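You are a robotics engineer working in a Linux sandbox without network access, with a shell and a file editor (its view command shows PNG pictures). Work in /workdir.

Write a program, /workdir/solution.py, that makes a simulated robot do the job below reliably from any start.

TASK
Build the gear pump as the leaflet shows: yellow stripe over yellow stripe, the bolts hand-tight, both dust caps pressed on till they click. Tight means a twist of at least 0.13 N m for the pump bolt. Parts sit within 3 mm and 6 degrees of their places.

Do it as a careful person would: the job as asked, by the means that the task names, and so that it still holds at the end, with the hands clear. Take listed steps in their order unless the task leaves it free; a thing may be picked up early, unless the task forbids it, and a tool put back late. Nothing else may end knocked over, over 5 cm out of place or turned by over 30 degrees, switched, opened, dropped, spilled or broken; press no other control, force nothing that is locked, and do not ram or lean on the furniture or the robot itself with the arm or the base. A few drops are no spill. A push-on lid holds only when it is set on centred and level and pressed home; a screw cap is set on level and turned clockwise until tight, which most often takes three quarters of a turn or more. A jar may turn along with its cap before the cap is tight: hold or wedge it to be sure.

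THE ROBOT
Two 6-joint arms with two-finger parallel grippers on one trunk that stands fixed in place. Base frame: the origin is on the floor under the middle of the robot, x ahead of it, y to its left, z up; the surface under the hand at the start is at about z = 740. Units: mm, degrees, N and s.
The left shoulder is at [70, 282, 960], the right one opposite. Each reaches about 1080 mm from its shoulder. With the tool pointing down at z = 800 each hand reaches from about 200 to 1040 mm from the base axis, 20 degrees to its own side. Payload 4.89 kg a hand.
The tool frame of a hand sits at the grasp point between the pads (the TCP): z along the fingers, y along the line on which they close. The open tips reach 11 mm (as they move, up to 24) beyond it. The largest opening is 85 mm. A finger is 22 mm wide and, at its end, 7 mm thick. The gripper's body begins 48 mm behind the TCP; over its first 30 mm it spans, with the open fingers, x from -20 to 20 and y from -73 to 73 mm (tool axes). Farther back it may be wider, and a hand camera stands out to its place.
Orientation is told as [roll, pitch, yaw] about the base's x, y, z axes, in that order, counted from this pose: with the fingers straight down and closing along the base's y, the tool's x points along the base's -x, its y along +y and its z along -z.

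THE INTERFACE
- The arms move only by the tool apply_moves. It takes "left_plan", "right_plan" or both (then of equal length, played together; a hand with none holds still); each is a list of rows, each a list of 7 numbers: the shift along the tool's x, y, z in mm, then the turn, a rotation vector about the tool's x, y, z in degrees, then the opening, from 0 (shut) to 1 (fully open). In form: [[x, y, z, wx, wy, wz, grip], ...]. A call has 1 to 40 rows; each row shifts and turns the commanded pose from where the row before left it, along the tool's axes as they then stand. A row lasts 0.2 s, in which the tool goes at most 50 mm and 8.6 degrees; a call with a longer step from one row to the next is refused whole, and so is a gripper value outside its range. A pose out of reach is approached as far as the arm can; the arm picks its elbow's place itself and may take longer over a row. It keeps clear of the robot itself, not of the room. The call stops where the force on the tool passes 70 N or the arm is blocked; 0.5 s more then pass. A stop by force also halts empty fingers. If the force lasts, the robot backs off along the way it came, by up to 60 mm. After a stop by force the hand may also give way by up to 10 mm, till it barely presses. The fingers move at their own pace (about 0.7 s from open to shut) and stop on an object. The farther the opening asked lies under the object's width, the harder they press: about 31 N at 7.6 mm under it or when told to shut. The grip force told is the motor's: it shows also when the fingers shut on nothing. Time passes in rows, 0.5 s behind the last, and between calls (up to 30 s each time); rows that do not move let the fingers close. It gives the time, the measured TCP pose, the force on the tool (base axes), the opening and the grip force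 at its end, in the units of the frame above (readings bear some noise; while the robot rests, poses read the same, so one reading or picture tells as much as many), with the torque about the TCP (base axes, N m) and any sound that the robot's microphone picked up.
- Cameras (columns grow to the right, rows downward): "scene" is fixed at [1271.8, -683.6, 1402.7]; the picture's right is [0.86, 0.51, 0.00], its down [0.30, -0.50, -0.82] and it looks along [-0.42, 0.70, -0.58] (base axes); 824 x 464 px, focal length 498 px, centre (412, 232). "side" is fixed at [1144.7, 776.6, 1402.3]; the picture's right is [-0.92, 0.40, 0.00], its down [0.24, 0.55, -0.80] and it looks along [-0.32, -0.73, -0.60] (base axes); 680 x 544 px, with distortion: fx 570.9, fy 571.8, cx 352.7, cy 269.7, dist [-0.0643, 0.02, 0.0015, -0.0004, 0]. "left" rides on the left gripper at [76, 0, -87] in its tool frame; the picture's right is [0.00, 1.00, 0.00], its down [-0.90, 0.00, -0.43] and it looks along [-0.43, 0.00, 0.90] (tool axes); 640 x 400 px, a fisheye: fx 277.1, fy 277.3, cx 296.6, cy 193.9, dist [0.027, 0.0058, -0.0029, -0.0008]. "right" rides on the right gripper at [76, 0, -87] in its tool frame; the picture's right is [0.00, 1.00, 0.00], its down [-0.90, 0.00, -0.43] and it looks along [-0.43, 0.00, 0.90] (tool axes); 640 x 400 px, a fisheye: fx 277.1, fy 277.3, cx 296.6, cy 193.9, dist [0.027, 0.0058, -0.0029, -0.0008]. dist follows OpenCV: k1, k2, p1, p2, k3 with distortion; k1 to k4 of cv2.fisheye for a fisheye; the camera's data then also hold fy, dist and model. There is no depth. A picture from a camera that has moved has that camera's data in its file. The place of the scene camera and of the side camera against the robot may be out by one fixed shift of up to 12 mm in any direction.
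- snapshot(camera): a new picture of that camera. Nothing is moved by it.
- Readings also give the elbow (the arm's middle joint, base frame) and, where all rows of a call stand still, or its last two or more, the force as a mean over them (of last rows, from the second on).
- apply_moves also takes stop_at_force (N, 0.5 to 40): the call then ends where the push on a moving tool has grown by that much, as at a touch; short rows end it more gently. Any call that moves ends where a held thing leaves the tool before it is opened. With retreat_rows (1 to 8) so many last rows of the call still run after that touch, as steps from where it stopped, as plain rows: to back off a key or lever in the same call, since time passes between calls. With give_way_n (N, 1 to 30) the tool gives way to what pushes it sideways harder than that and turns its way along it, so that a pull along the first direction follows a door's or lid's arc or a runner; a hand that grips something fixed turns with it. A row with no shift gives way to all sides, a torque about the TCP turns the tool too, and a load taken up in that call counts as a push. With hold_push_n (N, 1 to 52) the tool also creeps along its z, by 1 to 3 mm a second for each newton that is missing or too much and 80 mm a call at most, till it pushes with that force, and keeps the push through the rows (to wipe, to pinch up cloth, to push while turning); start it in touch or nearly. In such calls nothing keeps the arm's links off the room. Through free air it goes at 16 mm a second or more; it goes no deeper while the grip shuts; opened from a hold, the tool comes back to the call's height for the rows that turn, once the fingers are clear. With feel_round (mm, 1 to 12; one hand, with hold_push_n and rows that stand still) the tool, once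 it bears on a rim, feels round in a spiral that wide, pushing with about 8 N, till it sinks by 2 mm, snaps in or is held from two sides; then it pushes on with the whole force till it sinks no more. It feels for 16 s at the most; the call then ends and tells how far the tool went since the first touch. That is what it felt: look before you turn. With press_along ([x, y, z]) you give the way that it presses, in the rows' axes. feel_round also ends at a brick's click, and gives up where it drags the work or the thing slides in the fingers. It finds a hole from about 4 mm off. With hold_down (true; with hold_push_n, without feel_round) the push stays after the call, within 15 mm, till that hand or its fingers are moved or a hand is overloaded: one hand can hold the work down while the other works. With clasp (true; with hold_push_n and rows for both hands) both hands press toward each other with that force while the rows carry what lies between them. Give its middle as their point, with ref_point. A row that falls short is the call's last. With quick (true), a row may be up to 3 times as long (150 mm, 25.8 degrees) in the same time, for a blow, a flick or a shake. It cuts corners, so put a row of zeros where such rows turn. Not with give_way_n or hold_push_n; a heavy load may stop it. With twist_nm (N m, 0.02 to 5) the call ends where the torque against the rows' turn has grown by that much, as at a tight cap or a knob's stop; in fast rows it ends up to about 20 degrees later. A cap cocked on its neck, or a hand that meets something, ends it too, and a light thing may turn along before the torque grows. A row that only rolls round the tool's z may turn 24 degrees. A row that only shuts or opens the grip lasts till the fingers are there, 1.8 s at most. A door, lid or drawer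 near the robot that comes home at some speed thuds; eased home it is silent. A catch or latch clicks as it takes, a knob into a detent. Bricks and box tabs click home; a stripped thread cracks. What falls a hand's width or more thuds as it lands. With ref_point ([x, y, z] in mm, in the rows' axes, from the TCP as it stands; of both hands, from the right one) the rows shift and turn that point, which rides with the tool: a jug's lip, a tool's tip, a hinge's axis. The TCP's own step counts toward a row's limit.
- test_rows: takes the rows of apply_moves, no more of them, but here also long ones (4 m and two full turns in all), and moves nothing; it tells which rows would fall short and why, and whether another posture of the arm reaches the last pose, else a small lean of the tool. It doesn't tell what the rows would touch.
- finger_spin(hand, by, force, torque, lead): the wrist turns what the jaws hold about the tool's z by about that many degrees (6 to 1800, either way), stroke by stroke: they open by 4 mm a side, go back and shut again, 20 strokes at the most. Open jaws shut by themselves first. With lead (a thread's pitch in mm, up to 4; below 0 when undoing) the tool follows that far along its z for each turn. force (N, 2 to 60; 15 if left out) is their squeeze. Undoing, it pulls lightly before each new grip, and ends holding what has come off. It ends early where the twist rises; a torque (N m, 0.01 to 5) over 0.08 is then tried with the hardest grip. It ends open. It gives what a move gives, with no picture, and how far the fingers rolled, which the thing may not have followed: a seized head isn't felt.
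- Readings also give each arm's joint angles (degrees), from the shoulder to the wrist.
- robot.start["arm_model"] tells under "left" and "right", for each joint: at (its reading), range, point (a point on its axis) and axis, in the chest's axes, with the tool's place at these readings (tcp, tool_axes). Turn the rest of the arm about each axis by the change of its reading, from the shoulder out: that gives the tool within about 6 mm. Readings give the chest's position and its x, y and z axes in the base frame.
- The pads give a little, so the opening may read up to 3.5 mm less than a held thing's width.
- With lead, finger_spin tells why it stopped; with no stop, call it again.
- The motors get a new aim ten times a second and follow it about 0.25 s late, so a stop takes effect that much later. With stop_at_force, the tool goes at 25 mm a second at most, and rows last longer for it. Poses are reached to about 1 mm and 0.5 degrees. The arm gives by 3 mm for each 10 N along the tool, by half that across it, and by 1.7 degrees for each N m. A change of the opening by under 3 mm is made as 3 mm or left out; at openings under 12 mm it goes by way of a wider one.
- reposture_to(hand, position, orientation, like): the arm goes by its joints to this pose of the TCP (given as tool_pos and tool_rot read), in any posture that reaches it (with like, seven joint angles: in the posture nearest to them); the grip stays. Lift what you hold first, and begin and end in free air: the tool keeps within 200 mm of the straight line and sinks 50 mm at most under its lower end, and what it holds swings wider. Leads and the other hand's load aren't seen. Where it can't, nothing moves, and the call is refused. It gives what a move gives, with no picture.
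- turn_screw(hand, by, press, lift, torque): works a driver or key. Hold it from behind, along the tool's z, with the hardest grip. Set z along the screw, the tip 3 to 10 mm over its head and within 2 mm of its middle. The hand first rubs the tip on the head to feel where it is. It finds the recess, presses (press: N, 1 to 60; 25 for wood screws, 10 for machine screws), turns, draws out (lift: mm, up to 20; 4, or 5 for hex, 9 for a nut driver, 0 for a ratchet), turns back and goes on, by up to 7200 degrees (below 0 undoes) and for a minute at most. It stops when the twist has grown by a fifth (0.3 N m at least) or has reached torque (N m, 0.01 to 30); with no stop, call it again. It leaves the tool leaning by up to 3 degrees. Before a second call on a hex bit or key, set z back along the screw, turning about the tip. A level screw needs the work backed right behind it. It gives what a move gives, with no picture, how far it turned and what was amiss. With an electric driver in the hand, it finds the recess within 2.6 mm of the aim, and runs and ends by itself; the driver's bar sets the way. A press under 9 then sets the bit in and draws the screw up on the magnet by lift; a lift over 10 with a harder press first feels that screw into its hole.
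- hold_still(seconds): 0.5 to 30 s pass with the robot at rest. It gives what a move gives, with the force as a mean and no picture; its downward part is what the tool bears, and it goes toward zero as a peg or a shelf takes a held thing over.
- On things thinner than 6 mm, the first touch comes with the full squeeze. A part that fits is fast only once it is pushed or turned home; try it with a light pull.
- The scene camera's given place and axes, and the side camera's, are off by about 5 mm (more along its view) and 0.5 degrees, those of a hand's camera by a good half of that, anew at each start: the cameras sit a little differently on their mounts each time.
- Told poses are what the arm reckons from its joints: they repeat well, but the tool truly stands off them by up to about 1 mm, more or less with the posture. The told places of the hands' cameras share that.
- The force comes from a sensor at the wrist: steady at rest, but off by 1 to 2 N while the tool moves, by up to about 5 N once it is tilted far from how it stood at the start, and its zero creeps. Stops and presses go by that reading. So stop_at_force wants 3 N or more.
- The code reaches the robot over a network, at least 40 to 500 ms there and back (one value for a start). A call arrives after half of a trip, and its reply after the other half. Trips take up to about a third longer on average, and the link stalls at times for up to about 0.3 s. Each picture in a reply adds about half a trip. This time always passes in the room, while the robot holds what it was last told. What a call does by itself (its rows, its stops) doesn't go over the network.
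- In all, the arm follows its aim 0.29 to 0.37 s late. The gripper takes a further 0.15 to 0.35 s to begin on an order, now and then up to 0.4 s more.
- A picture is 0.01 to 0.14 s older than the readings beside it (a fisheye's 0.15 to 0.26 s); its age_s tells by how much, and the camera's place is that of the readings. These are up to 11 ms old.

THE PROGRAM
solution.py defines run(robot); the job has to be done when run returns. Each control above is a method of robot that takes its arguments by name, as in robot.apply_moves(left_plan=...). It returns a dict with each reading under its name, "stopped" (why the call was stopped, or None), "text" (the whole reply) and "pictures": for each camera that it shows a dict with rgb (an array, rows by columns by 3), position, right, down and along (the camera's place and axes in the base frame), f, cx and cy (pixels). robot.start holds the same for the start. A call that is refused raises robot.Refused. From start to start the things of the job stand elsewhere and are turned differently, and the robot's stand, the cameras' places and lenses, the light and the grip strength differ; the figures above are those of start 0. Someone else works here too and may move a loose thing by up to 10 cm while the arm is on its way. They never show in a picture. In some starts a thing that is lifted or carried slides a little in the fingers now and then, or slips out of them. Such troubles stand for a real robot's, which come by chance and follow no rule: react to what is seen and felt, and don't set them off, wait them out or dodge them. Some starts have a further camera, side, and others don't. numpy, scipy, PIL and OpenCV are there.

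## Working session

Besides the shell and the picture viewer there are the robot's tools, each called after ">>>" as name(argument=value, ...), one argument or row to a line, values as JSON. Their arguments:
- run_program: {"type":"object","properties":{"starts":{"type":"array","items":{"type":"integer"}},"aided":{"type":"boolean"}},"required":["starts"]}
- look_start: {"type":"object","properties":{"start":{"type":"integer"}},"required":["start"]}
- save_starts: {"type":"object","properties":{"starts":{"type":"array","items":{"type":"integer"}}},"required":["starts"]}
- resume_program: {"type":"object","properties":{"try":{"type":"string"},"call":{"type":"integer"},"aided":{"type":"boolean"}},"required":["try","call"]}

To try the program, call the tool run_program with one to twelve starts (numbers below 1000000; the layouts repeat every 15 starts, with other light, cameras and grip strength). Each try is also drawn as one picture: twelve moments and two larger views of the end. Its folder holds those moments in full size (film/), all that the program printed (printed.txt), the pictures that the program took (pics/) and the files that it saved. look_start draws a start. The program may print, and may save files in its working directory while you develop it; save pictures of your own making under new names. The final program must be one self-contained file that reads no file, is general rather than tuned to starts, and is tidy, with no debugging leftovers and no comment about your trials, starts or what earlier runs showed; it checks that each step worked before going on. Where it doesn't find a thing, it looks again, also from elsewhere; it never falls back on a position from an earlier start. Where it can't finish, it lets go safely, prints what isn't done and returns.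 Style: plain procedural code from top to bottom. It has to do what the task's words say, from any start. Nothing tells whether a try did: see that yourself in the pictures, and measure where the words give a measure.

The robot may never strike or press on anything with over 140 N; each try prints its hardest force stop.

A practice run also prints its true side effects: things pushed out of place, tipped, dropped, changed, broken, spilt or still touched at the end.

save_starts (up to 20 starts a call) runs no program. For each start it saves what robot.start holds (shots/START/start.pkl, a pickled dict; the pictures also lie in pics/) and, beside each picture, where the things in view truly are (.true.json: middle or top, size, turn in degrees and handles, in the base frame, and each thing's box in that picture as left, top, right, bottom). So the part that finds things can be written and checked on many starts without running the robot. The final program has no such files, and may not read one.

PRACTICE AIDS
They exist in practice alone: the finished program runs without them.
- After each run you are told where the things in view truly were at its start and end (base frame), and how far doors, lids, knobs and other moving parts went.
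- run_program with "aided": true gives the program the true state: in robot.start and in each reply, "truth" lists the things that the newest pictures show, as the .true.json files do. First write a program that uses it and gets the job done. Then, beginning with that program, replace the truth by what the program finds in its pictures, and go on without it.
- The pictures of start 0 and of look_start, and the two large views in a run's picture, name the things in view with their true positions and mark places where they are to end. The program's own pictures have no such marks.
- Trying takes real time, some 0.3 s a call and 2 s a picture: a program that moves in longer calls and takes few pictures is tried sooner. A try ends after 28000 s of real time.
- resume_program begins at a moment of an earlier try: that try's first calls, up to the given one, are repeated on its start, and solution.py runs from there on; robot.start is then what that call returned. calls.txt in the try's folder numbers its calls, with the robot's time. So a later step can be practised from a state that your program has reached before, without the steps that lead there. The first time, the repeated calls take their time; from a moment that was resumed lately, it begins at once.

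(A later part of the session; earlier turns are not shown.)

```bash
cd /workdir && cat src/60_handling.py
```

```text
# ---------------------------------------------------------------- taking and leaving

def pose_like(thing, wanted):
    """Of the poses that put a part where it is, the one most like the wanted one."""
    if thing["way"] != "lying" and thing["kind"] not in PLATES:
        return shifted(wanted, (thing["pose"] - wanted)[:3, 3])
    poses = same_poses(thing["kind"], thing["way"], thing["pose"])
    return poses[np.argmin(gap(poses, wanted)[1])]


def draw_back(hand, rise=0.0):
    """Lifts the hand straight by rise, and takes it on to where it has room."""
    start, balls, things = raised(world["aim"][hand], rise), carried_balls(hand), obstacles(hand)
    ways = unit(np.vstack([UP, UP - start[:3, 2], -start[:3, 2], UP + ring(1, 8), 0.12 * UP + ring(1, 12)]))
    reaches = np.arange(0, 61, 4.0)
    poses = np.array([shifted(start, reach * way) for way in ways for reach in reaches])
    joints = joints_for(hand, poses)
    able, joints = within_ranges(joints).reshape(len(ways), -1), np.nan_to_num(joints)
    room = room_at(hand, joints, balls, things).reshape(-1, *able.shape)
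    able &= (room >= np.minimum(room[..., :1] - 0.4, 3)).all(0)
    able[:, 0] = True
    shut_room = room_at(hand, joints, balls if world["held"] else hand_balls(0), things).min(0).reshape(able.shape)
    merit = np.minimum(np.minimum(room.min(0), shut_room), 18) - 0.03 * reaches + 2 * ways[:, 2:]
    goal = poses[np.argmax(np.where(np.cumprod(able, 1), merit, -np.inf))]
    if not play(hand, between(world["aim"][hand], start, 4) + between(start, goal, 5), stop_at_force=16):
        raise Trouble("the hand is caught")
    take_up_drift(hand)


def holds(hand, width):
    return -3.5 < opening(hand) - width < 2.5 and opening(hand) > world["grip"][hand] + 1.5


def close_in(thing, plan):
    """Brings the open fingers round a part, looking twice. Gives False where it has moved too far for the plan."""
    hand, grip = plan["hand"], plan["grip"]
    world["grip"][hand] = grip["open"]
    travel(hand, plan["from"] @ grip["tool"] @ frame((0, 0, -STAND_OFF)))
    for back, nearer in ((STAND_OFF, 22), (22, 0)):
        if not spot(thing, look(hand)) and back == STAND_OFF and not thing.get("confirmed"):
            log("   not seen", middle_of(thing), true_near(thing))  # DEV
            search_near(thing)
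            return False
        pose = pose_like(thing, plan["from"])
        tool, (distance, angle) = pose @ grip["tool"], gap(pose, plan["from"])
        log("   close in", back, thing["way"], middle_of(thing), "moved %.1f %.1f" % (distance, angle), true_near(thing))  # DEV
        blocked = np.isinf(strain(hand, tool[None], grip["open"], obstacles(hand, thing)))
        if distance > 6 or angle > 12 or blocked:
            if back < STAND_OFF:
                draw_back(hand)
            return False
        lined_up = tool @ frame((0, 0, 4 - back))
        if not play(hand, between(world["aim"][hand], lined_up, 4, 2) + between(lined_up, tool @ frame((0, 0, -nearer)), 4), stop_at_force=6):
            log("   stopped at", (inverse(tool) @ tool_pose(hand))[:3, 3])  # DEV
            if gap(tool_pose(hand), tool)[0] > 3:
                raise Trouble("something is in the fingers' way")
            play(hand, [raised(world["aim"][hand], 1)])
    return True


def pick(thing, plan):
    """Takes a part up and notes how it sits in the fingers. Gives False where the plan has to be made anew."""
    hand, grip = plan["hand"], plan["grip"]
    if not close_in(thing, plan):
        return False
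    set_grip(hand, grip["width"] - 4 if thing["kind"] in CAPS else 0)
    log("   gripped", opening(hand), force_on(hand))  # DEV
    if not holds(hand, grip["width"]):
        if thing.get("confirmed") and opening(hand) < world["grip"][hand] + 2:
            world["ruled out"].append(dict(thing))
        set_grip(hand, grip["open"])
        draw_back(hand)
        search_near(thing)
        raise Trouble("the fingers missed the " + thing["kind"])
    pose, share = fit_resting(thing, [look(hand)], others(thing), 0.7, spans=(3, 2, 1.5))
    log("   fit gripped", (inverse(tool_pose(hand)) @ (pose - thing["pose"]))[:3, 3], "share %.2f" % share)  # DEV
    if share > 0.5:
        thing["pose"] = pose
    place = pose_like(thing, plan["from"])
    slip = inverse(tool_pose(hand)) @ place @ grip["tool"]
    log("   slip", slip[:3, 3], turn_of(slip))  # DEV
    seat = frame(slip[:3, 3] * (1, 0, 1), turn_of(slip) * (0, 1, 0)) @ inverse(grip["tool"])
    rise = thing["sunk"] + 5 if thing["sunk"] else 3
    world["held"] = {"thing": thing, "pose": seat, "grip": grip, "from": place, "mouth": place[2, 3] + rise}
    draw_back(hand, rise)
    return True


def check_hold(hand):
    """Makes sure that the part is still held, and follows it where it has slid in the fingers."""
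    held, view = world["held"], look(hand)
    if not holds(hand, held["grip"]["width"]):
        raise Trouble("the " + held["thing"]["kind"] + " has left the fingers")
    tool, pinch = tool_pose(hand), (0, 0, tip_reach(held["grip"]["width"]) - 8)
    down = -tool[2, :3] * (1, 0, 1)

    def seat_for(numbers):
        return shifted(turned(held["pose"], (0, numbers[3], 0), pinch), numbers[0] * down + (numbers[1], numbers[4], numbers[2]))

    def fit_for(spread, spans):
        return fit_edges(held["thing"], lambda numbers: [(view, tool @ seat_for(numbers))], spread, spans)

    numbers, share = fit_for((0.5, 0.15, 0.15, 0.4, 0.3), (2.5, 2, 1.5))
    wide, wide_share = fit_for((4, 2, 2, 4, 0.3), (10, 7, 5, 3, 2, 1.5))
    log("   in hand", numbers, "%.2f" % share, "wide", wide, "%.2f" % wide_share, "width", opening(hand))  # DEV
    keep_view(view, held["thing"], tool @ seat_for(numbers), "held")  # DEV
    log_true(held["thing"], tool, held["pose"])  # DEV
    if wide_share > max(share + 0.2, 0.55):
        numbers, share = wide, wide_share
    if share > 0.5:
        held["pose"] = seat_for(numbers * (1, 1, 1, 1, 0))


def swing(thing, plan):
    """Pinches a lying part askew, so that it swings round, and lets go of it again."""
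    if close_in(thing, plan):
        set_grip(plan["hand"], 0)
        thing["pose"] = pose_like(thing, plan["from"]) @ plan["grip"]["swing"]
        set_grip(plan["hand"], plan["grip"]["open"])
        draw_back(plan["hand"])
        search_near(thing)


def shove_from(thing, plan):
    """Takes the shut fingers near their start. Gives that pose, or None where the part has moved since the plan was made."""
    hand, before = plan["hand"], thing["pose"]
    world["grip"][hand] = 0
    travel(hand, plan["tool"] @ frame((0, 0, -STAND_OFF)))
    if not spot(thing, look(hand)) and not thing.get("confirmed"):
        search_near(thing)
        return None
    distance, angle = gap(pose_like(thing, before), before)
    log("   shove: moved %.1f %.1f" % (distance, angle), true_near(thing))  # DEV
    return plan["tool"] if distance < 3.5 and angle < 10 else None


def drag(thing, plan):
    """Draws a part over the bench under the shut fingertips."""
    hand, tool = plan["hand"], shove_from(thing, plan)
    if tool is not None:
        feel(hand, raised(tool, 6) @ frame((0, 0, -4)), 6)
        if abs(feel(hand, raised(world["aim"][hand], -16), 4, 1.5) - 7) > 5:
            raise Trouble("the fingertips missed the " + thing["kind"])
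        start = world["aim"][hand]
        press(hand, [start] * 8 + between(start, shifted(start, plan["shift"]), 4), 9)
        thing["pose"] = shifted(thing["pose"], (tool_pose(hand) - start)[:3, 3] * (1, 1, 0))
        draw_back(hand, 10)
        search_near(thing)


def sweep(thing, plan):
    """Pushes a part over the bench ahead of the shut fingertips."""
    hand, tool = plan["hand"], shove_from(thing, plan)
    if tool is not None:
        if feel(hand, tool, 5) > 3:
            raise Trouble("something is in the fingers' way")
        start = raised(world["aim"][hand], 0.5)
        left = feel(hand, shifted(start, plan["shift"]), 9)
        thing["pose"] = shifted(plan["to"], -left * unit(plan["shift"]))
        feel(hand, shifted(world["aim"][hand], -6 * unit(plan["shift"])), 9)
        draw_back(hand)
        search_near(thing)


def slide_leaflet(_, plan):
    """Pushes the leaflet's stand along with the shut fingertips, and looks where it has come to."""
    hand, back, (foot, leaflet) = plan["hand"], -15 * unit(plan["shift"]), named("leaflet", "leaflet foot")
    world["grip"][hand] = 0
    travel(hand, shifted(plan["tool"], back))
    feel(hand, shifted(plan["tool"], plan["shift"]), 20)
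    glide(hand, shifted(plan["tool"], back), 6)
    views = looks_at(carry(plan["tool"], (0, 0, tip_reach(0))), 170, 2)
    fits = [fit_resting(dict(leaflet, pose=shifted(leaflet["pose"], share * plan["shift"])), views, others(leaflet), 4, spans=(8, 6, 4, 3, 2))
            for share in (1, 0.5, 0)]
    log("   slid", [((one[0] - leaflet["pose"])[:3, 3], "%.2f" % one[1]) for one in fits])  # DEV
    leaflet["pose"] = max(fits, key=lambda one: one[1])[0]
    foot["pose"] = leaflet["pose"] @ inverse(frame(*LEAFLET_ON_FOOT))


def let_go(hand, pose, width):
    thing, world["held"] = world["held"]["thing"], None
    thing["pose"] = pose
    set_grip(hand, width)
    draw_back(hand)


def set_down(hand, pose, rise=0.0):
    """Sets the held part down in this pose; rise is the depth of the hole that it goes into."""
    held = world["held"]
    travel(hand, raised(pose, rise + 12) @ inverse(held["pose"]))
    if not work_in(hand, pose, 8 if rise < 10 else 4, 4):
        raise Trouble("the " + held["thing"]["kind"] + " could not be set down")
    let_go(hand, pose, held["grip"]["open"])


def fetch(thing, plan):
    """Takes a part to another rest on the bench. One that may topple there is looked at anew; a cap's ends look alike, and keep their sides."""
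    if pick(thing, plan):
        set_down(plan["hand"], plan["to"])
        unsteady = plan["way"] != thing["way"] or "gear" in thing["kind"]
        thing.update(make_rest(plan["way"]), pose=plan["rest"], confirmed=False)
        found = unsteady and search_near(thing)
        if found and found["kind"] in CAPS and found["pose"][:3, 2] @ plan["rest"][:3, 2] < 0 and found["way"] == "lying" == plan["way"]:
            found["pose"] = end_for_end(found)


# ---------------------------------------------------------------- fitting

def force_on(hand):
    return np.array(world["reply"][hand + "_wrist_force"])


def circle(hand, radius, about):
    """One round under a light push, with a slight twist about a point."""
    centre = raised(world["aim"][hand], -2.2)
    rounds = zip(ring(radius, 10), ring(0.4 * radius, 5).tolist() * 2)
    poses = [shifted(turned(centre, twist[1] * UP, about), shift) for shift, twist in rounds]
    play(hand, [centre, *poses, poses[0], centre, raised(centre, 2.2)])


def work_in(hand, goal, slack, beyond):
    """Lowers the held part to a pose under a light push, and feels for the way wherever it catches."""
    held, tries, level, hanging = world["held"], 0, np.inf, force_on(hand)
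    kind, tool = held["thing"]["kind"], raised(goal, -beyond) @ inverse(held["pose"])
    while tries < 5:
        glide(hand, shifted(tool, (world["aim"][hand] - tool)[2, 3] * UP), 1.5)
        left = feel(hand, tool, 5, 1.0 if kind in PLATES else 1.6) - beyond
        log("   felt left %.1f" % left, "force", force_on(hand) - hanging, "moment", np.array(world["reply"][hand + "_moment"]), "off", (tool_pose(hand) - tool)[:2, 3], world["reply"]["stopped"])  # DEV
        if not holds(hand, held["grip"]["width"]):
            raise Trouble("the " + kind + " has left the fingers")
        if left < slack:
            return True
        tries, level = 0 if left < level - 2 else tries + 1, min(level, left)
        about = carry(tool @ held["pose"], (0, 0, 0))
        if kind == "drive gear" and abs(left - 22) < 5:
            glide(hand, raised(world["aim"][hand], 3))
            tool = turned(tool, (9, -18, 27, -36, 13, 9)[tries] * UP, about)
        elif kind not in PLATES and tries in (0, 2):
            press(hand, [world["aim"][hand]] * 2, 9, feel_round=3 + tries)
            log("   feel_round", (tool_pose(hand) - tool)[:3, 3], {k: v for k, v in world["reply"].items() if not k.startswith(("left", "right", "chest", "text", "pictures", "truth"))})  # DEV
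            if (tool_pose(hand) - tool)[2, 3] - beyond < left - 2:
                tool = shifted(tool, (tool_pose(hand) - tool)[:3, 3] * (1, 1, 0))
                if (tool_pose(hand) - tool)[2, 3] - beyond < slack:
                    return True
            else:
                glide(hand, raised(world["aim"][hand], 4))
        else:
            circle(hand, 0.8 + 0.45 * tries, about)
            side = (force_on(hand) - hanging) * (1, 1, 0)
            log("   circle", (tool_pose(hand) - tool)[:3, 3], force_on(hand) - hanging)  # DEV
            tool = shifted(tool, np.clip(side / 6, -0.6, 0.6))
    return False


def fit(thing, plan):
    """Takes a part to its place in the pump, works it in and lets go."""
    if not pick(thing, plan):
        return
    hand, held, step, seat = plan["hand"], world["held"], plan["step"], plan["to"]
    rise, lift = step[2] - step[1][2], release_lift(step, plan["grip"])
    travel(hand, raised(seat, rise + 13) @ inverse(held["pose"]))
    held["mouth"] = seat[2, 3] + rise + 8
    for _ in range(3):
        check_hold(hand)
        feel(hand, raised(seat, rise + 5) @ inverse(held["pose"]), 8, 4)
        take_up_drift(hand)
        if work_in(hand, raised(seat, lift), 2.5 if lift else 6, 0 if lift else 3):
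            thing.update(make_rest("upright", seat[2, 3]), fitted=step)
            return let_go(hand, seat, plan["grip"]["release"])
        feel(hand, raised(seat, rise + 13) @ inverse(held["pose"]), 16)
    raise Trouble("the " + step[0] + " does not go in")


def over_part(step, width, low, tilts, yaws, leads=0.0):
    """Takes the handier hand, with this opening, over a fitted part. Gives it, and its pose with the tips at low."""
    choices = []
    for hand in SIDE:
        places = [(seat_pose(hand, step) @ flat(0, 0, 0, yaw), tilt) for yaw in yaws for tilt in both_ways(*tilts)]
        poses = np.array([tips_at(place, tilt, low + 12, width, leads * np.sign(tilt)) for place, tilt in places])
        extra = np.array([abs(tilt) / 10 for _, tilt in places])
        if step[0] == "bolt":
            extra = 5 * extra + np.nan_to_num(joints_for(hand, poses)[:, 5] / 60) ** 2
        pose, cost = easiest(hand, poses, width, extra)
        choices.append((cost + 1.2 * (hand != world["busy"]), hand, pose))
    cost, hand, pose = min(choices)
    if np.isinf(cost):
        raise Trouble("the " + step[0] + " is out of reach")
    world["grip"][hand] = width
    travel(hand, pose)
    return hand, raised(pose, -12)


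def touch_top(step):
    """Feels how far over its due height a fitted part's top stands, and rubs it down where it is caught."""
    kind = step[0]
    top = PIECES[kind][0]["half"][2] * 2 if kind in PLATES else height_of(kind)
    width, yaws = (48, (0, 180)) if kind in PLATES else (15 * (kind == "bushing"), range(0, 360, 15))
    hand, tool = over_part(step, width, top, (0, 3, 6, 9, 14), yaws, 8.0)
    for radius in (1.0, 1.8, 2.5, 0):
        over = feel(hand, raised(tool, -10), 5, 1.6) - 10
        log("   touch", hand, "over %.1f" % over)  # DEV
        if over < 2.2 or not radius:
            return hand, tool, over
        circle(hand, radius, tool[:3, 3])


def follow_cover(thing):
    """Measures how the cover sits within its play. Gives whether its stripe lies over the base's."""
    hand, seat = world["busy"], seat_pose(world["busy"], STEPS[10])
    views = looks_at(carry(seat, (0, 0, 28)), 75, 1, [hand])
    pose, share = fit_resting(dict(thing, pose=seat), views, others(thing), 1.0, 0.3, (4, 3, 2, 1.5))
    keep_view(views[0], thing, pose, "cover")  # DEV
    shift = inverse(seat) @ pose
    log("   cover", shift[:3, 3], turn_of(shift), "share %.2f" % share)  # DEV
    if share > 0.5:
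        world["cover shift"] = flat(*shift[:2, 3], 0, yaw_of(shift))
    right, wrong = (evidence(dict(thing, pose=seat @ flat(0, 0, 0, yaw)), views, []) for yaw in (0, 180))
    log("   cover stripe %.2f %.2f" % (right, wrong))  # DEV
    return wrong < right + 0.1


def tighten(step):
    """Turns a bolt that stands in its hole till the twist rises. The fingertips stay level with its head's last place."""
    hand, tool = over_part(step, 29, height_of("bolt") - BOLT_TRAVEL - 6, (0, 2, 4), range(0, 360, 15))
    log("   spin tilt %.1f" % np.degrees(np.arccos(-tool[2, 2])), joints_for(hand, tool))  # DEV
    stopped = None
    for _ in range(6):
        if "twist" not in str(stopped):
            set_grip(hand, 29)
            glide(hand, raised(tool, max((tool_pose(hand) - tool)[2, 3], 2)), 4)
            if feel(hand, tool, 6, 2) > 2:
                raise Trouble("the fingers do not get round the bolt")
            reply = note(world["robot"].finger_spin(hand=hand, by=600, torque=0.3, lead=0.1))
            world["aim"][hand], world["grip"][hand], stopped = tool_pose(hand), opening(hand), reply["stopped"]
            log("   spin", (tool_pose(hand) - tool)[:3, 3], opening(hand), reply[hand + "_moment"], {k: v for k, v in reply.items() if not k.startswith(("left", "right", "chest", "text", "pictures", "truth"))})  # DEV
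    set_grip(hand, 29)
    draw_back(hand, 10)
    return "twist" in str(stopped)


def press_home(hand, tool):
    """Presses on a cap, harder and harder, till it snaps."""
    for push in (25, 38, 52):
        if "snap" not in world["sounds"]:
            if push < 40:
                feel(hand, raised(tool, -25), push, 1.5)
            else:
                press(hand, [world["aim"][hand]] * 10, push)
            log("   pressed", push, (tool_pose(hand) - tool)[2, 3], force_on(hand), world["sounds"])  # DEV
    return "snap" in world["sounds"]
```

```bash
cd /workdir && cat src/70_run.py
```

```text
# ---------------------------------------------------------------- the job

PATIENCE = 6


def recover(on_the_spot):
    """Brings the working hand back to a known state, empty and in free air. A held part is put back, or set down on the spot."""
    hand, held = world["busy"], world["held"]
    if hand is None:
        return
    world["aim"][hand] = tool_pose(hand)
    if not held or not holds(hand, held["grip"]["width"]):
        world["held"] = None
        if held:
            held["thing"]["pose"] = shifted(held["from"], (tool_pose(hand) @ held["pose"] - held["from"])[:3, 3] * (1, 1, 0))
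        draw_back(hand)
    elif on_the_spot:
        feel(hand, raised(world["aim"][hand], BENCH - world["aim"][hand][2, 3]), 5)
        let_go(hand, tool_pose(hand) @ held["pose"], held["grip"]["open"])
    else:
        draw_back(hand, max(held["mouth"] - (tool_pose(hand) @ held["pose"])[2, 3], 0))
        set_down(hand, held["from"], held["thing"]["sunk"])
    if held:
        search_near(held["thing"])


def attempt(action, *arguments):
    """Gives the action's result, or False after a trouble, from which it recovers."""
    try:
        return action(*arguments)
    except Exception as trouble:
        world["troubles"].append(str(trouble))
        print("Trouble:", trouble)
        log_trouble()  # DEV
    for on_the_spot in (False, False, True, True):
        try:
            recover(on_the_spot)
            return False
        except Exception as trouble:
            print("Trouble:", trouble)
            log_trouble()  # DEV
    raise Trouble("the hand could not be freed")


def move_part(thing, step):
    """One move toward getting this part into the pump or, with no step, to a handier place."""
    moved, plan = plan_move(thing, step)
    if not plan:
        search_near(thing)
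        raise Trouble("no grip on the " + thing["kind"])
    log("  plan", moved["kind"], middle_of(moved), moved["way"], plan["move"].__name__, plan["hand"], "tilt %.0f" % np.degrees(np.arccos(-plan["tool"][2, 2])), "cost %.1f" % plan["cost"], plan.get("way", ""), plan["shift"] if "shift" in plan else plan["to"][:3, 3])  # DEV
    try:
        plan["move"](moved, plan)
    except Trouble:
        world["failed"].append(plan["tool"])
        raise


def place_part(step):
    """Makes the next move for a step. What has fallen on the pump comes first, then what has strayed, then the handiest."""
    fallen = [thing for thing in loose(*COUNTS) if distance_to([finished_pump()], carry(thing["pose"], skin_of(thing["kind"]))).min() < 1]
    parts = fallen or [thing for thing in loose(step[0]) if thing.get("confirmed")] or loose(step[0])
    if parts:
        thing = min(parts, key=lambda thing: least_cost(pick_options(thing)))
        move_part(thing, step if thing["kind"] == step[0] else None)
    elif not search_everywhere(step[0]):
        raise Trouble("no " + step[0] + " is to be seen")


def unseat(thing, step, over, yaw):
    """Takes a part that sits wrongly in the pump for a loose one, so that it is lifted out and put in anew."""
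    pose = raised(thing["pose"], over) @ flat(0, 0, 0, yaw)
    thing.update(pose=pose, floor=pose[2, 3], on=named("base")[0], sunk=max(step[2] - step[1][2] - over, 1), fitted=False, confirmed=True)
    raise Trouble("the " + step[0] + " sits wrongly")


def finish_part(step):
    """Checks a placed part by touch, and tightens or presses it. One that is not there is searched for."""
    kind, thing = step[0], fitted_part(step)
    hand, tool, over = touch_top(step)
    sunk = BOLT_TRAVEL if kind == "bolt" else 0
    pressed = kind in CAPS and abs(over) < 4 and press_home(hand, tool)
    draw_back(hand, 4)
    if over < -sunk - 3:
        world["ruled out"].append(dict(thing))
        search_near(thing)
        return False
    if over > (4 if kind in CAPS else 2.2):
        unseat(thing, step, over, 0)
    if kind == "cover" and not follow_cover(thing):
        unseat(thing, step, over, 180)
    if kind == "bolt":
        tight = tighten(step)
        hand, tool, over = touch_top(step)
        draw_back(hand, 4)
        thing["pose"] = raised(seat_pose(hand, step), over)
        follow_cover(named("cover")[0])
        return tight and over < 1.5 - sunk
    return pressed or kind not in CAPS


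def do_step(step):
    """Places and finishes a part, in as many moves as it takes, till one trouble keeps coming back."""
    world["sounds"], world["troubles"] = "", []
    for _ in range(28):
        if not fitted_part(step):
            attempt(place_part, step)
        if fitted_part(step) and attempt(finish_part, step):
            return
        if any(world["troubles"].count(trouble) >= PATIENCE for trouble in world["troubles"]):
            break
    raise Trouble("too many attempts at the " + step[0])


def check_the_map():
    """Looks more closely at the parts that showed only faintly, and for those that did not show."""
    for thing in loose(*COUNTS):
        if thing["floor"] == BENCH and thing["score"] < 0.24:
            attempt(search_near, thing)
    for kind, count in COUNTS.items():
        for _ in range(count - len(named(kind))):
            attempt(search_everywhere, kind)


def fetch_early():
    """Moves to handier places the parts that the growing pump would put out of reach."""
    for turn in range(12):
        awkward = [thing for thing in loose(*COUNTS) if not thing["sunk"] and gets_out_of_reach(thing)]
        if not awkward or len(world["troubles"]) > PATIENCE:
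            return
        attempt(move_part, awkward[turn % len(awkward)], None)


def put_leaflet_back():
    """Slides the leaflet home where it has been moved beyond its leeway. Gives whether it is within that."""
    for leaflet in named("leaflet"):
        if length(leaflet["pose"][:3, 3] - leaflet["home"]) > LEAFLET_LEEWAY + 8:
            plan = slide_plan(0)
            if np.isinf(plan["cost"]):
                raise Trouble("the leaflet is out of reach")
            slide_leaflet(leaflet, plan)
            return False
    return True


def build():
    if not any(attempt(learn_the_bench) for _ in range(3)):
        raise Trouble("the bench could not be mapped")
    check_the_map()
    fetch_early()
    while world["steps"]:
        do_step(world["steps"][0])
        world["steps"].pop(0)
    if not any(attempt(put_leaflet_back) for _ in range(4)):
        raise Trouble("the leaflet is not back in its place")


def clear_the_hands():
    for _ in range(3):
        if world["busy"]:
            attempt(park, world["busy"])


def run(robot):
    robot = watch(robot)  # DEV
    world.update({"robot": robot, "reply": robot.start, "sounds": "", "busy": None, "held": None, "things": [], "pump": {},
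                  "ruled out": [], "surveys": 0, "troubles": [], "failed": [], "cover shift": np.eye(4), "steps": list(STEPS)})
    world.update(aim={hand: tool_pose(hand) for hand in SIDE}, grip=dict.fromkeys(SIDE, 85.0), mount=dict.fromkeys(SIDE, np.eye(4)))
    for stage in (build, clear_the_hands):
        try:
            stage()
        except Exception as trouble:
            print("Stopped:", trouble)
            log_trouble()  # DEV
    print("Not done: " + ", ".join(step[0] for step in world["steps"]) if world["steps"] else "The pump is built.")
    summary()  # DEV
```

```bash
cd /workdir && sleep 120; cat /tmp/t50a.txt /tmp/t50b.txt | sed 's/ top 989//g' | cut -c1-150
```

```text
034_start75 [ 446. -688. 1238.  686.]
    [442 462 538 668 n40] [448 -652 534 -500 n19] plates 3
    [448 464 540 674 n40] [454 -650 534 -496 n17] plates 3
034_start76 [ 446. -688. 1238.  686.]
    [448 -656 536 -500 n19] [448 464 538 672 n41] plates 3
    [448 -652 536 -498 n18] [448 466 540 674 n40] plates 3
034_start77 [ 452. -784. 1250.  590.]
    [1160 392 1246 504 n3] [1162 -638 1246 -562 n1] plates 3
    [1156 -638 1246 -562 n1] [1170 396 1246 506 n3] plates 3
034_start78 [ 446. -592. 1244.  788.]
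    [442 -502 530 -396 n26] [442 562 542 778 n11] plates 3
    [448 -504 536 -396 n24] [448 564 548 784 n13] plates 3
034_start79 [ 452. -688. 1250.  686.]
    [1056 178 1114 280 n19] [1156 -638 1252 -466 n2] [1176 506 1252 622 n1] plates 3
    [1152 -632 1246 -464 n2] [1174 506 1246 622 n1] plates 3
034_start80 [ 452. -586. 1250.  788.]
    [1152 -566 1246 -368 n1] plates 3
    [1156 -560 1246 -364 n1] [1164 598 1246 730 n1] plates 3
034_start81 [ 446. -688. 1238.  686.]
    [442 462 536 668 n39] [454 -646 530 -498 n16] plates 3
    [448 462 542 672 n41] [460 -648 536 -496 n15] plates 3
034_start82 [ 446. -784. 1238.  590.]
    [448 -782 560 -596 n4] [448 366 534 560 n37] plates 3
    [448 -782 562 -596 n3] [448 364 538 558 n36] plates 3
034_start83 [ 446. -784. 1238.  590.]
    [448 -782 564 -602 n4] [448 364 540 558 n35] plates 3
    [448 -782 562 -596 n5] [448 362 542 556 n37] plates 3
035_start100 [ 452. -592. 1250.  782.]
    [1160 -566 1246 -366 n1] plates 3
    [1158 -566 1246 -366 n2] [1166 596 1246 730 n1] plates 3
035_start101 [ 446. -688. 1238.  686.]
    [448 -652 534 -496 n13] [448 468 558 678 n37] plates 3
    [448 -650 534 -496 n14] [448 464 562 674 n38] plates 3
035_start103 [ 452. -592. 1250.  788.]
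    [982 -36 1234 196 n17] [1156 -572 1246 -370 n2] plates 3
    [1154 -560 1246 -364 n2] [1168 594 1246 706 n1] plates 3
035_start90 [ 452. -688. 1238.  686.]
    [454 -686 546 -496 n12] [454 460 544 668 n38] plates 3
    [454 -684 546 -494 n15] [454 464 542 674 n39] plates 3
035_start92 [ 452. -790. 1250.  590.]
    [1162 394 1246 504 n2] [1162 -644 1246 -568 n1] plates 3
    [1164 396 1246 508 n2] [1162 -638 1246 -566 n1] plates 3
035_start93 [ 446. -592. 1238.  782.]
    [448 -524 532 -396 n27] [448 560 546 778 n11] plates 3
    [448 -526 534 -396 n28] [448 562 540 778 n9] plates 3
035_start94 [ 452. -688. 1250.  686.]
    [1152 -638 1240 -462 n3] [1156 492 1240 616 n1] plates 3
    [1156 -644 1246 -466 n1] [1166 496 1246 622 n1] plates 3
035_start95 [ 452. -586. 1250.  788.]
    [1048 142 1108 202 n5] [1162 -566 1252 -370 n1] plates 3
    [1154 -560 1246 -364 n2] [1164 600 1246 730 n2] plates 3
035_start96 [ 446. -688. 1238.  686.]
    [448 -654 534 -500 n11] [448 462 542 670 n38] plates 3
    [448 -650 534 -498 n10] [448 464 542 674 n40] plates 3
```

```bash
cd /workdir && cat tools/t40.py tools/t43.py; cat tools/lg.sh; grep -h INJECT runs/035_*/log.txt | wc -l
```

```text
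"""replays the recorded searches after drops with the present finder"""
import sys; sys.path.insert(0,'/workdir/tools')
from rec import *
import dev
dev.log=lambda *a:None
def events(run):
    L=[l for l in open(f'/workdir/runs/{run}/log.txt') if 'guess' not in l]; kind=None; out=[]
    for l in L:
        m=re.search(r'plan (?:drag )?([a-z ]+) \[([^\]]*)\]',l)
        if m: kind=m.group(1)
        if 'TROUBLE' in l and ('stopped on its way' in l and ('fit>travel' in l or 'set_down>travel' in l) or 'left the fingers' in l): out.append((int(l.split()[0]),kind))
    return out
def tru(views,kind,p):
    T=[t for v in views for t in v['truth'] if t['name']==kind]
    return min(T,key=lambda t:length(np.array(t['centre'])-p)) if T else None
def aim_of(v,d): return carry(v['tool'],(0,0,d))
def desc(g,views):
    t=tru(views,g['kind'],middle_of(g)); e=middle_of(g)-t['centre'] if t else np.full(3,99.)
    tilt=np.degrees(np.arccos(np.clip(g['pose'][2,2],-1,1)))
    return '%s%s f%d m%.2f s%.2f e%s t%.0f/%s'%(g['way'][:3],'*' if g['fitted'] else '',g['floor']-740,g['merit'],g['share'],e.round(1) if length(e)<30 else 'FALSE',tilt,t and t['tilt'])
if __name__=='__main__':
  for run in sorted(os.path.basename(d) for a in sys.argv[1:] for d in glob.glob('/workdir/runs/'+a+'*')):
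    for n,kind in events(run):
        if os.environ.get('K') and kind not in os.environ['K']: continue
        vs=after(run,n,6); upgrade(); t0=time.time()
        if len(vs)<6: continue
        mid=aim_of(vs[0],200); G=likeliest(all_guesses(kind,vs[:3],mid,260)); places=[]
        for g in G:
            if len(places)<3 and all(length(middle_of(g)-middle_of(o))>30 for o in places): places.append(g)
        t1=time.time(); close=length(aim_of(vs[3],90)-aim_of(vs[4],90))<5
        near=[g for g in places if length((middle_of(g)-aim_of(vs[3],90))[:2])<70]; b=best_guess(near[0],vs[3:]) if close and near else None
        print(run[-2:],n,kind,'|',' | '.join(re.sub(r' s\S+ e\[.*?\] t\S+',' ok',re.sub(r' s\S+ eFALSE.*',' X',desc(g,vs))) for g in places),'=>',b and desc(b,vs),'%.0f+%.0fs'%(t1-t0,time.time()-t1),flush=True)
"""outcomes of the injected drops"""
import sys; sys.path.insert(0,'/workdir/tools')
from rec import *
from t40 import events
ims=[]
for run in sorted(os.path.basename(d) for d in glob.glob('/workdir/runs/'+sys.argv[1]+'*')):
    inj=[l for l in open(f'/workdir/runs/{run}/log.txt') if 'INJECT' in l]
    ev=events(run)
    for n,kind in ev:
        vs=after(run,n,6); T=[t for v in vs for t in v['truth'] if t['name']==kind]
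        if not T: print(run,n,kind,'no truth'); continue
        t=T[-1]; P=world['pump']['left']; l=[l for l in inj if abs(int(l.split()[0])-n)<4]
        print(run[4:],n,kind,'from',l and l[0].split('pump')[1].strip(),'to',carry(inverse(P),t['centre']).round(),'yaw %.0f'%((t['yaw']-yaw_of(P)+180)%360-180),'tilt',t['tilt'],'LAST' if (n,kind)==ev[-1] else '')
        if (n,kind)==ev[-1]:
            v=min(vs[:3],key=lambda v:length(project(v,np.array([t['centre']]))[0]-v['centre']))
            im=crop(v,np.array(t['centre']),110,300)[0]; cv2.putText(im,run[9:],(3,15),0,0.5,(255,255,255)); ims.append(im)
while len(ims)%4: ims.append(0*ims[0])
cv2.imwrite('view/a.png',np.vstack([np.hstack(ims[i:i+4]) for i in range(0,len(ims),4)]))
#!/bin/bash
# lg.sh RUNDIR [grep -v pattern]: compact log
grep -v -E "guess|  map |slip |fit gripped|joint 6 at its end${2:+|$2}" runs/$1/log.txt | sed -E 's/stopped in row [0-9]+ \((left|right) hand\): //; s/the force on the tool changed by as much.*/STOP/; s/; the commanded pose.{0,40}//; s/ +/ /g; s/\[ /[/g; s/ \]/]/g' | cut -c1-${W:-170}
22
```

```bash
cd /workdir && python tools/t43.py 035; (timeout 550 python tools/t40.py 035_start9 > /tmp/a.txt 2>&1 &); timeout 500 python tools/t40.py 035_start10; sleep 150; cat /tmp/a.txt
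```

```text
start100 294 housing from [  5.34 -19.63 132.36] to [ -16. -135.   12.] yaw 139 tilt 179 
start100 328 housing from [ -6.33 -58.38 109.81] to [-16. -88.  15.] yaw 170 tilt 172 
start100 362 housing from [-35.36 -62.92 103.22] to [-43. -74.  44.] yaw -92 tilt 138 LAST
start101 344 housing from [ -0.2    0.32 127.37] to [  2.   1. 111.] yaw -0 tilt 0 LAST
start103 383 cover from [ -5.68 -19.31 133.6 ] to [-126. -301.   22.] yaw -8 tilt 0 
start103 496 cover from [ 11.13 -64.68 117.73] to [ -19. -147.   30.] yaw -38 tilt 90 LAST
start90 282 housing from [  4.89 -10.87 130.91] to [  -8. -177.   10.] yaw 21 tilt 180 
start90 346 housing from [-25.56  70.23 114.46] to [-24.  86.  15.] yaw -162 tilt 174 
start90 380 housing from [ -0.32   0.45 127.73] to [  0.   7. 104.] yaw -0 tilt 154 
start90 484 cover from [  8.78  -4.08 129.92] to [ 55. -92.  21.] yaw 26 tilt 165 LAST
start92 352 housing from [  0.02   0.55 127.49] to [ 1.  1. 82.] yaw -179 tilt 0 
start92 434 cover from [  8.28  11.98 136.33] to [-31. 206.  30.] yaw 12 tilt 90 LAST
start93 319 housing from [ -0.38   1.04 126.7 ] to [42. -8. 94.] yaw 9 tilt 27 LAST
start94 374 cover from [ 27.23 -53.92 134.65] to [ 10. -89.  29.] yaw 12 tilt 90 LAST
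start95 336 housing from [ 29.43 -31.58 134.21] to [ 117. -229.   11.] yaw 97 tilt 0 
start95 370 housing from [ -4.28 -19.56 132.28] to [ -28. -233.   11.] yaw -155 tilt 180 
start95 404 housing from [  0.35  -5.41 131.76] to [ -74. -276.   13.] yaw -31 tilt 180 
start95 603 cover from [ 49.12  33.94 134.24] to [ -1. 181.  22.] yaw 98 tilt 165 LAST
start96 308 housing from [  0.01   0.04 126.91] to [ -2.   1. 111.] yaw 2 tilt 0 LAST
start97 367 cover from [  3.04   3.75 128.07] to [ 15. 170.  22.] yaw 14 tilt 180 LAST
start98 251 wear plate from [  0.08   0.12 114.07] to [-8.  2. 90.] yaw -0 tilt 24 LAST
start99 155 bushing from [] to [-153.  -48.   10.] yaw -31 tilt 0 
start99 386 housing from [] to [ 140. -121.   11.] yaw 37 tilt 0 
start99 490 cover from [ -0.13  -0.17 126.44] to [230. -93.  21.] yaw 170 tilt 180 LAST
00 294 housing | upr f0 m0.81 ok | upr f0 m0.09 X | upr f0 m0.08 ok => upr f0 m0.80 s0.96 e[-0.9 -0.8 -1. ] t0/179 1+4s
00 328 housing | upr f0 m0.46 ok | upr f0 m0.09 X | upr f7 m0.10 X => upr f0 m0.81 s0.98 e[ 0.  -0.5  0.1] t8/172 1+7s
00 362 housing | upr f0 m0.08 X | upr f45 m0.04 X | upr* f70 m0.00 X => upr f0 m0.06 s0.29 eFALSE t0/138 1+4s
01 344 housing | upr f0 m0.06 X | upr f0 m0.03 X | upr f0 m0.01 X => upr f0 m0.03 s0.16 eFALSE t0/0 2+5s
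03 383 cover | upr* f92 m0.01 X => upr* f92 m0.01 s0.34 eFALSE t0/0 4+2s
03 496 cover | upr f0 m0.04 ok | upr f0 m0.02 X | upr* f92 m0.01 X => upr f0 m0.01 s0.13 e[-13.9 -21.9  -8. ] t0/90 4+7s
90 282 housing | upr f0 m0.68 ok | upr f0 m0.07 X | upr f0 m0.07 ok => upr f0 m0.55 s0.80 e[-0.4  0.5  0. ] t0/180 2+5s
90 346 housing | upr f0 m0.34 ok | upr f0 m0.06 X | upr f0 m0.05 X => upr f0 m0.62 s0.99 e[-0.3  0.4 -0.3] t6/174 1+4s
90 380 housing | upr f0 m0.02 X | upr f0 m0.03 X | upr* f70 m0.04 ok => upr f0 m0.00 s0.08 eFALSE t0/154 2+1s
90 484 cover | upr* f92 m0.01 X => upr* f92 m0.01 s0.26 eFALSE t0/165 3+2s
92 352 housing | upr* f70 m0.64 ok | upr f68 m0.07 X | upr f0 m0.02 X => upr* f70 m0.60 s0.95 e[ 0.8 -0.  -0.3] t0/0 2+1s
92 434 cover | upr* f92 m0.01 X => upr* f92 m0.01 s0.37 eFALSE t0/90 2+2s
93 319 housing | upr f69 m0.08 ok | upr f0 m0.07 X | upr f0 m0.03 X => upr f69 m0.09 s0.31 e[  3.   -0.  -13.2] t0/27 2+8s
94 374 cover | upr f0 m0.05 ok | upr f0 m0.02 X | upr f0 m0.02 X => upr f0 m0.04 s0.22 e[-11.4   9.4  -8. ] t0/90 4+4s
95 336 housing | upr f0 m0.71 ok | upr f0 m0.09 X | upr f0 m0.07 X => upr f0 m0.78 s0.94 e[-0.5  0.1 -0. ] t0/0 1+2s
95 370 housing | upr f0 m0.77 ok | upr f0 m0.08 X | upr f0 m0.08 X => upr f0 m0.78 s0.94 e[-0.4  0.2 -0. ] t0/180 1+2s
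95 404 housing | upr f0 m0.06 X | upr f0 m0.04 X | upr f0 m0.02 X => upr f0 m0.02 s0.20 eFALSE t0/180 1+1s
95 603 cover | upr* f92 m0.00 X => upr* f92 m0.01 s0.32 eFALSE t0/165 1+1s
96 308 housing | upr f0 m0.02 X | upr f0 m0.01 X | upr f0 m0.01 X => upr f0 m0.01 s0.09 eFALSE t0/0 1+1s
97 367 cover | upr* f92 m0.00 X => upr* f92 m0.01 s0.29 eFALSE t0/180 1+1s
98 251 wear plate | upr* f62 m0.11 ok | upr f61 m0.05 X => upr* f62 m0.07 s0.28 e[  2.2   7.6 -22.7] t0/24 1+1s
99 155 bushing | lyi f0 m0.46 ok | lyi f60 m0.06 X | lyi f0 m0.03 X => lyi f0 m0.45 s0.76 e[-0.9 -0.4  0. ] t90/90 2+1s
99 386 housing | upr f0 m0.80 ok | upr f0 m0.08 X | upr f0 m0.08 X => upr f0 m0.79 s0.96 e[0.1 0.3 0. ] t0/0 1+2s
99 490 cover | upr* f92 m0.01 X => upr* f92 m0.01 s0.31 eFALSE t0/180 1+1s
```

View /workdir/view/a.png

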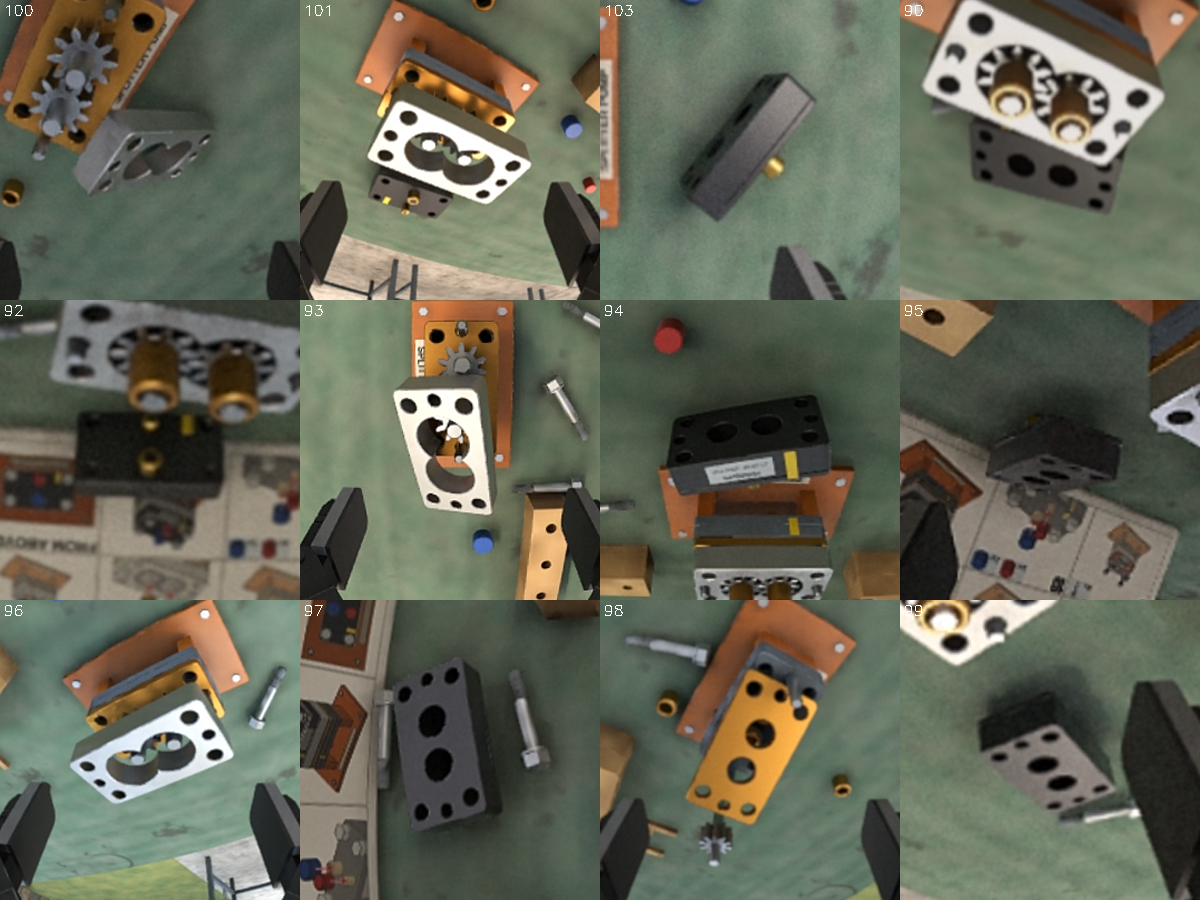

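```bash
cd /workdir && cat build.py && python build.py final && grep -n -E "DEV|log\(|keep_view|true_near|pickle|open\(" solution.py; wc solution.py; python -m pyflakes solution.py 2>&1 | head; python -c "
import ast,sys
src=open('solution.py').read(); t=ast.parse(src)
import builtins
defined={n.name for n in ast.walk(t) if isinstance(n,(ast.FunctionDef,ast.ClassDef))}|{n.id for n in ast.walk(t) if isinstance(n,ast.Name) and isinstance(n.ctx,ast.Store)}|{a.arg for n in ast.walk(t) if isinstance(n,ast.arguments) for a in n.args+n.kwonlyargs+[x for x in (n.vararg,n.kwarg) if x]}|{(a.asname or a.name) for n in ast.walk(t) if isinstance(n,(ast.Import,ast.ImportFrom)) for a in n.names}|{n.name for n in ast.walk(t) if isinstance(n,ast.ExceptHandler)}
used={n.id for n in ast.walk(t) if isinstance(n,ast.Name) and isinstance(n.ctx,ast.Load)}
print('undefined',used-defined-set(dir(builtins))); print('unused',defined-used)
"; cp -r src src_036
```

```text
"""python build.py [final]: concatenates src into solution.py"""
import glob, sys
text = "".join(open(f).read() for f in sorted(glob.glob("/workdir/src/[0-9]*.py")))
if "final" in sys.argv:
    text = "".join(line for line in text.splitlines(True) if not line.rstrip().endswith("# DEV"))
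else:
    text += open("/workdir/tools/devhooks.py").read()
compile(text, "solution.py", "exec")
open("/workdir/solution.py", "w").write(text)
print(len(text.splitlines()), "lines")
2139 lines
637:    logs = np.log(rgb + 6)
671:    logs = np.log(rgb + 0.03)
873:    return np.exp(np.mean(np.log(np.maximum(scores, 0.01)))) if scores else 0.0
  2139  14151 109304 solution.py
python3.13: No module named pyflakes
undefined set()
unused {None, '_', 'run'}
```

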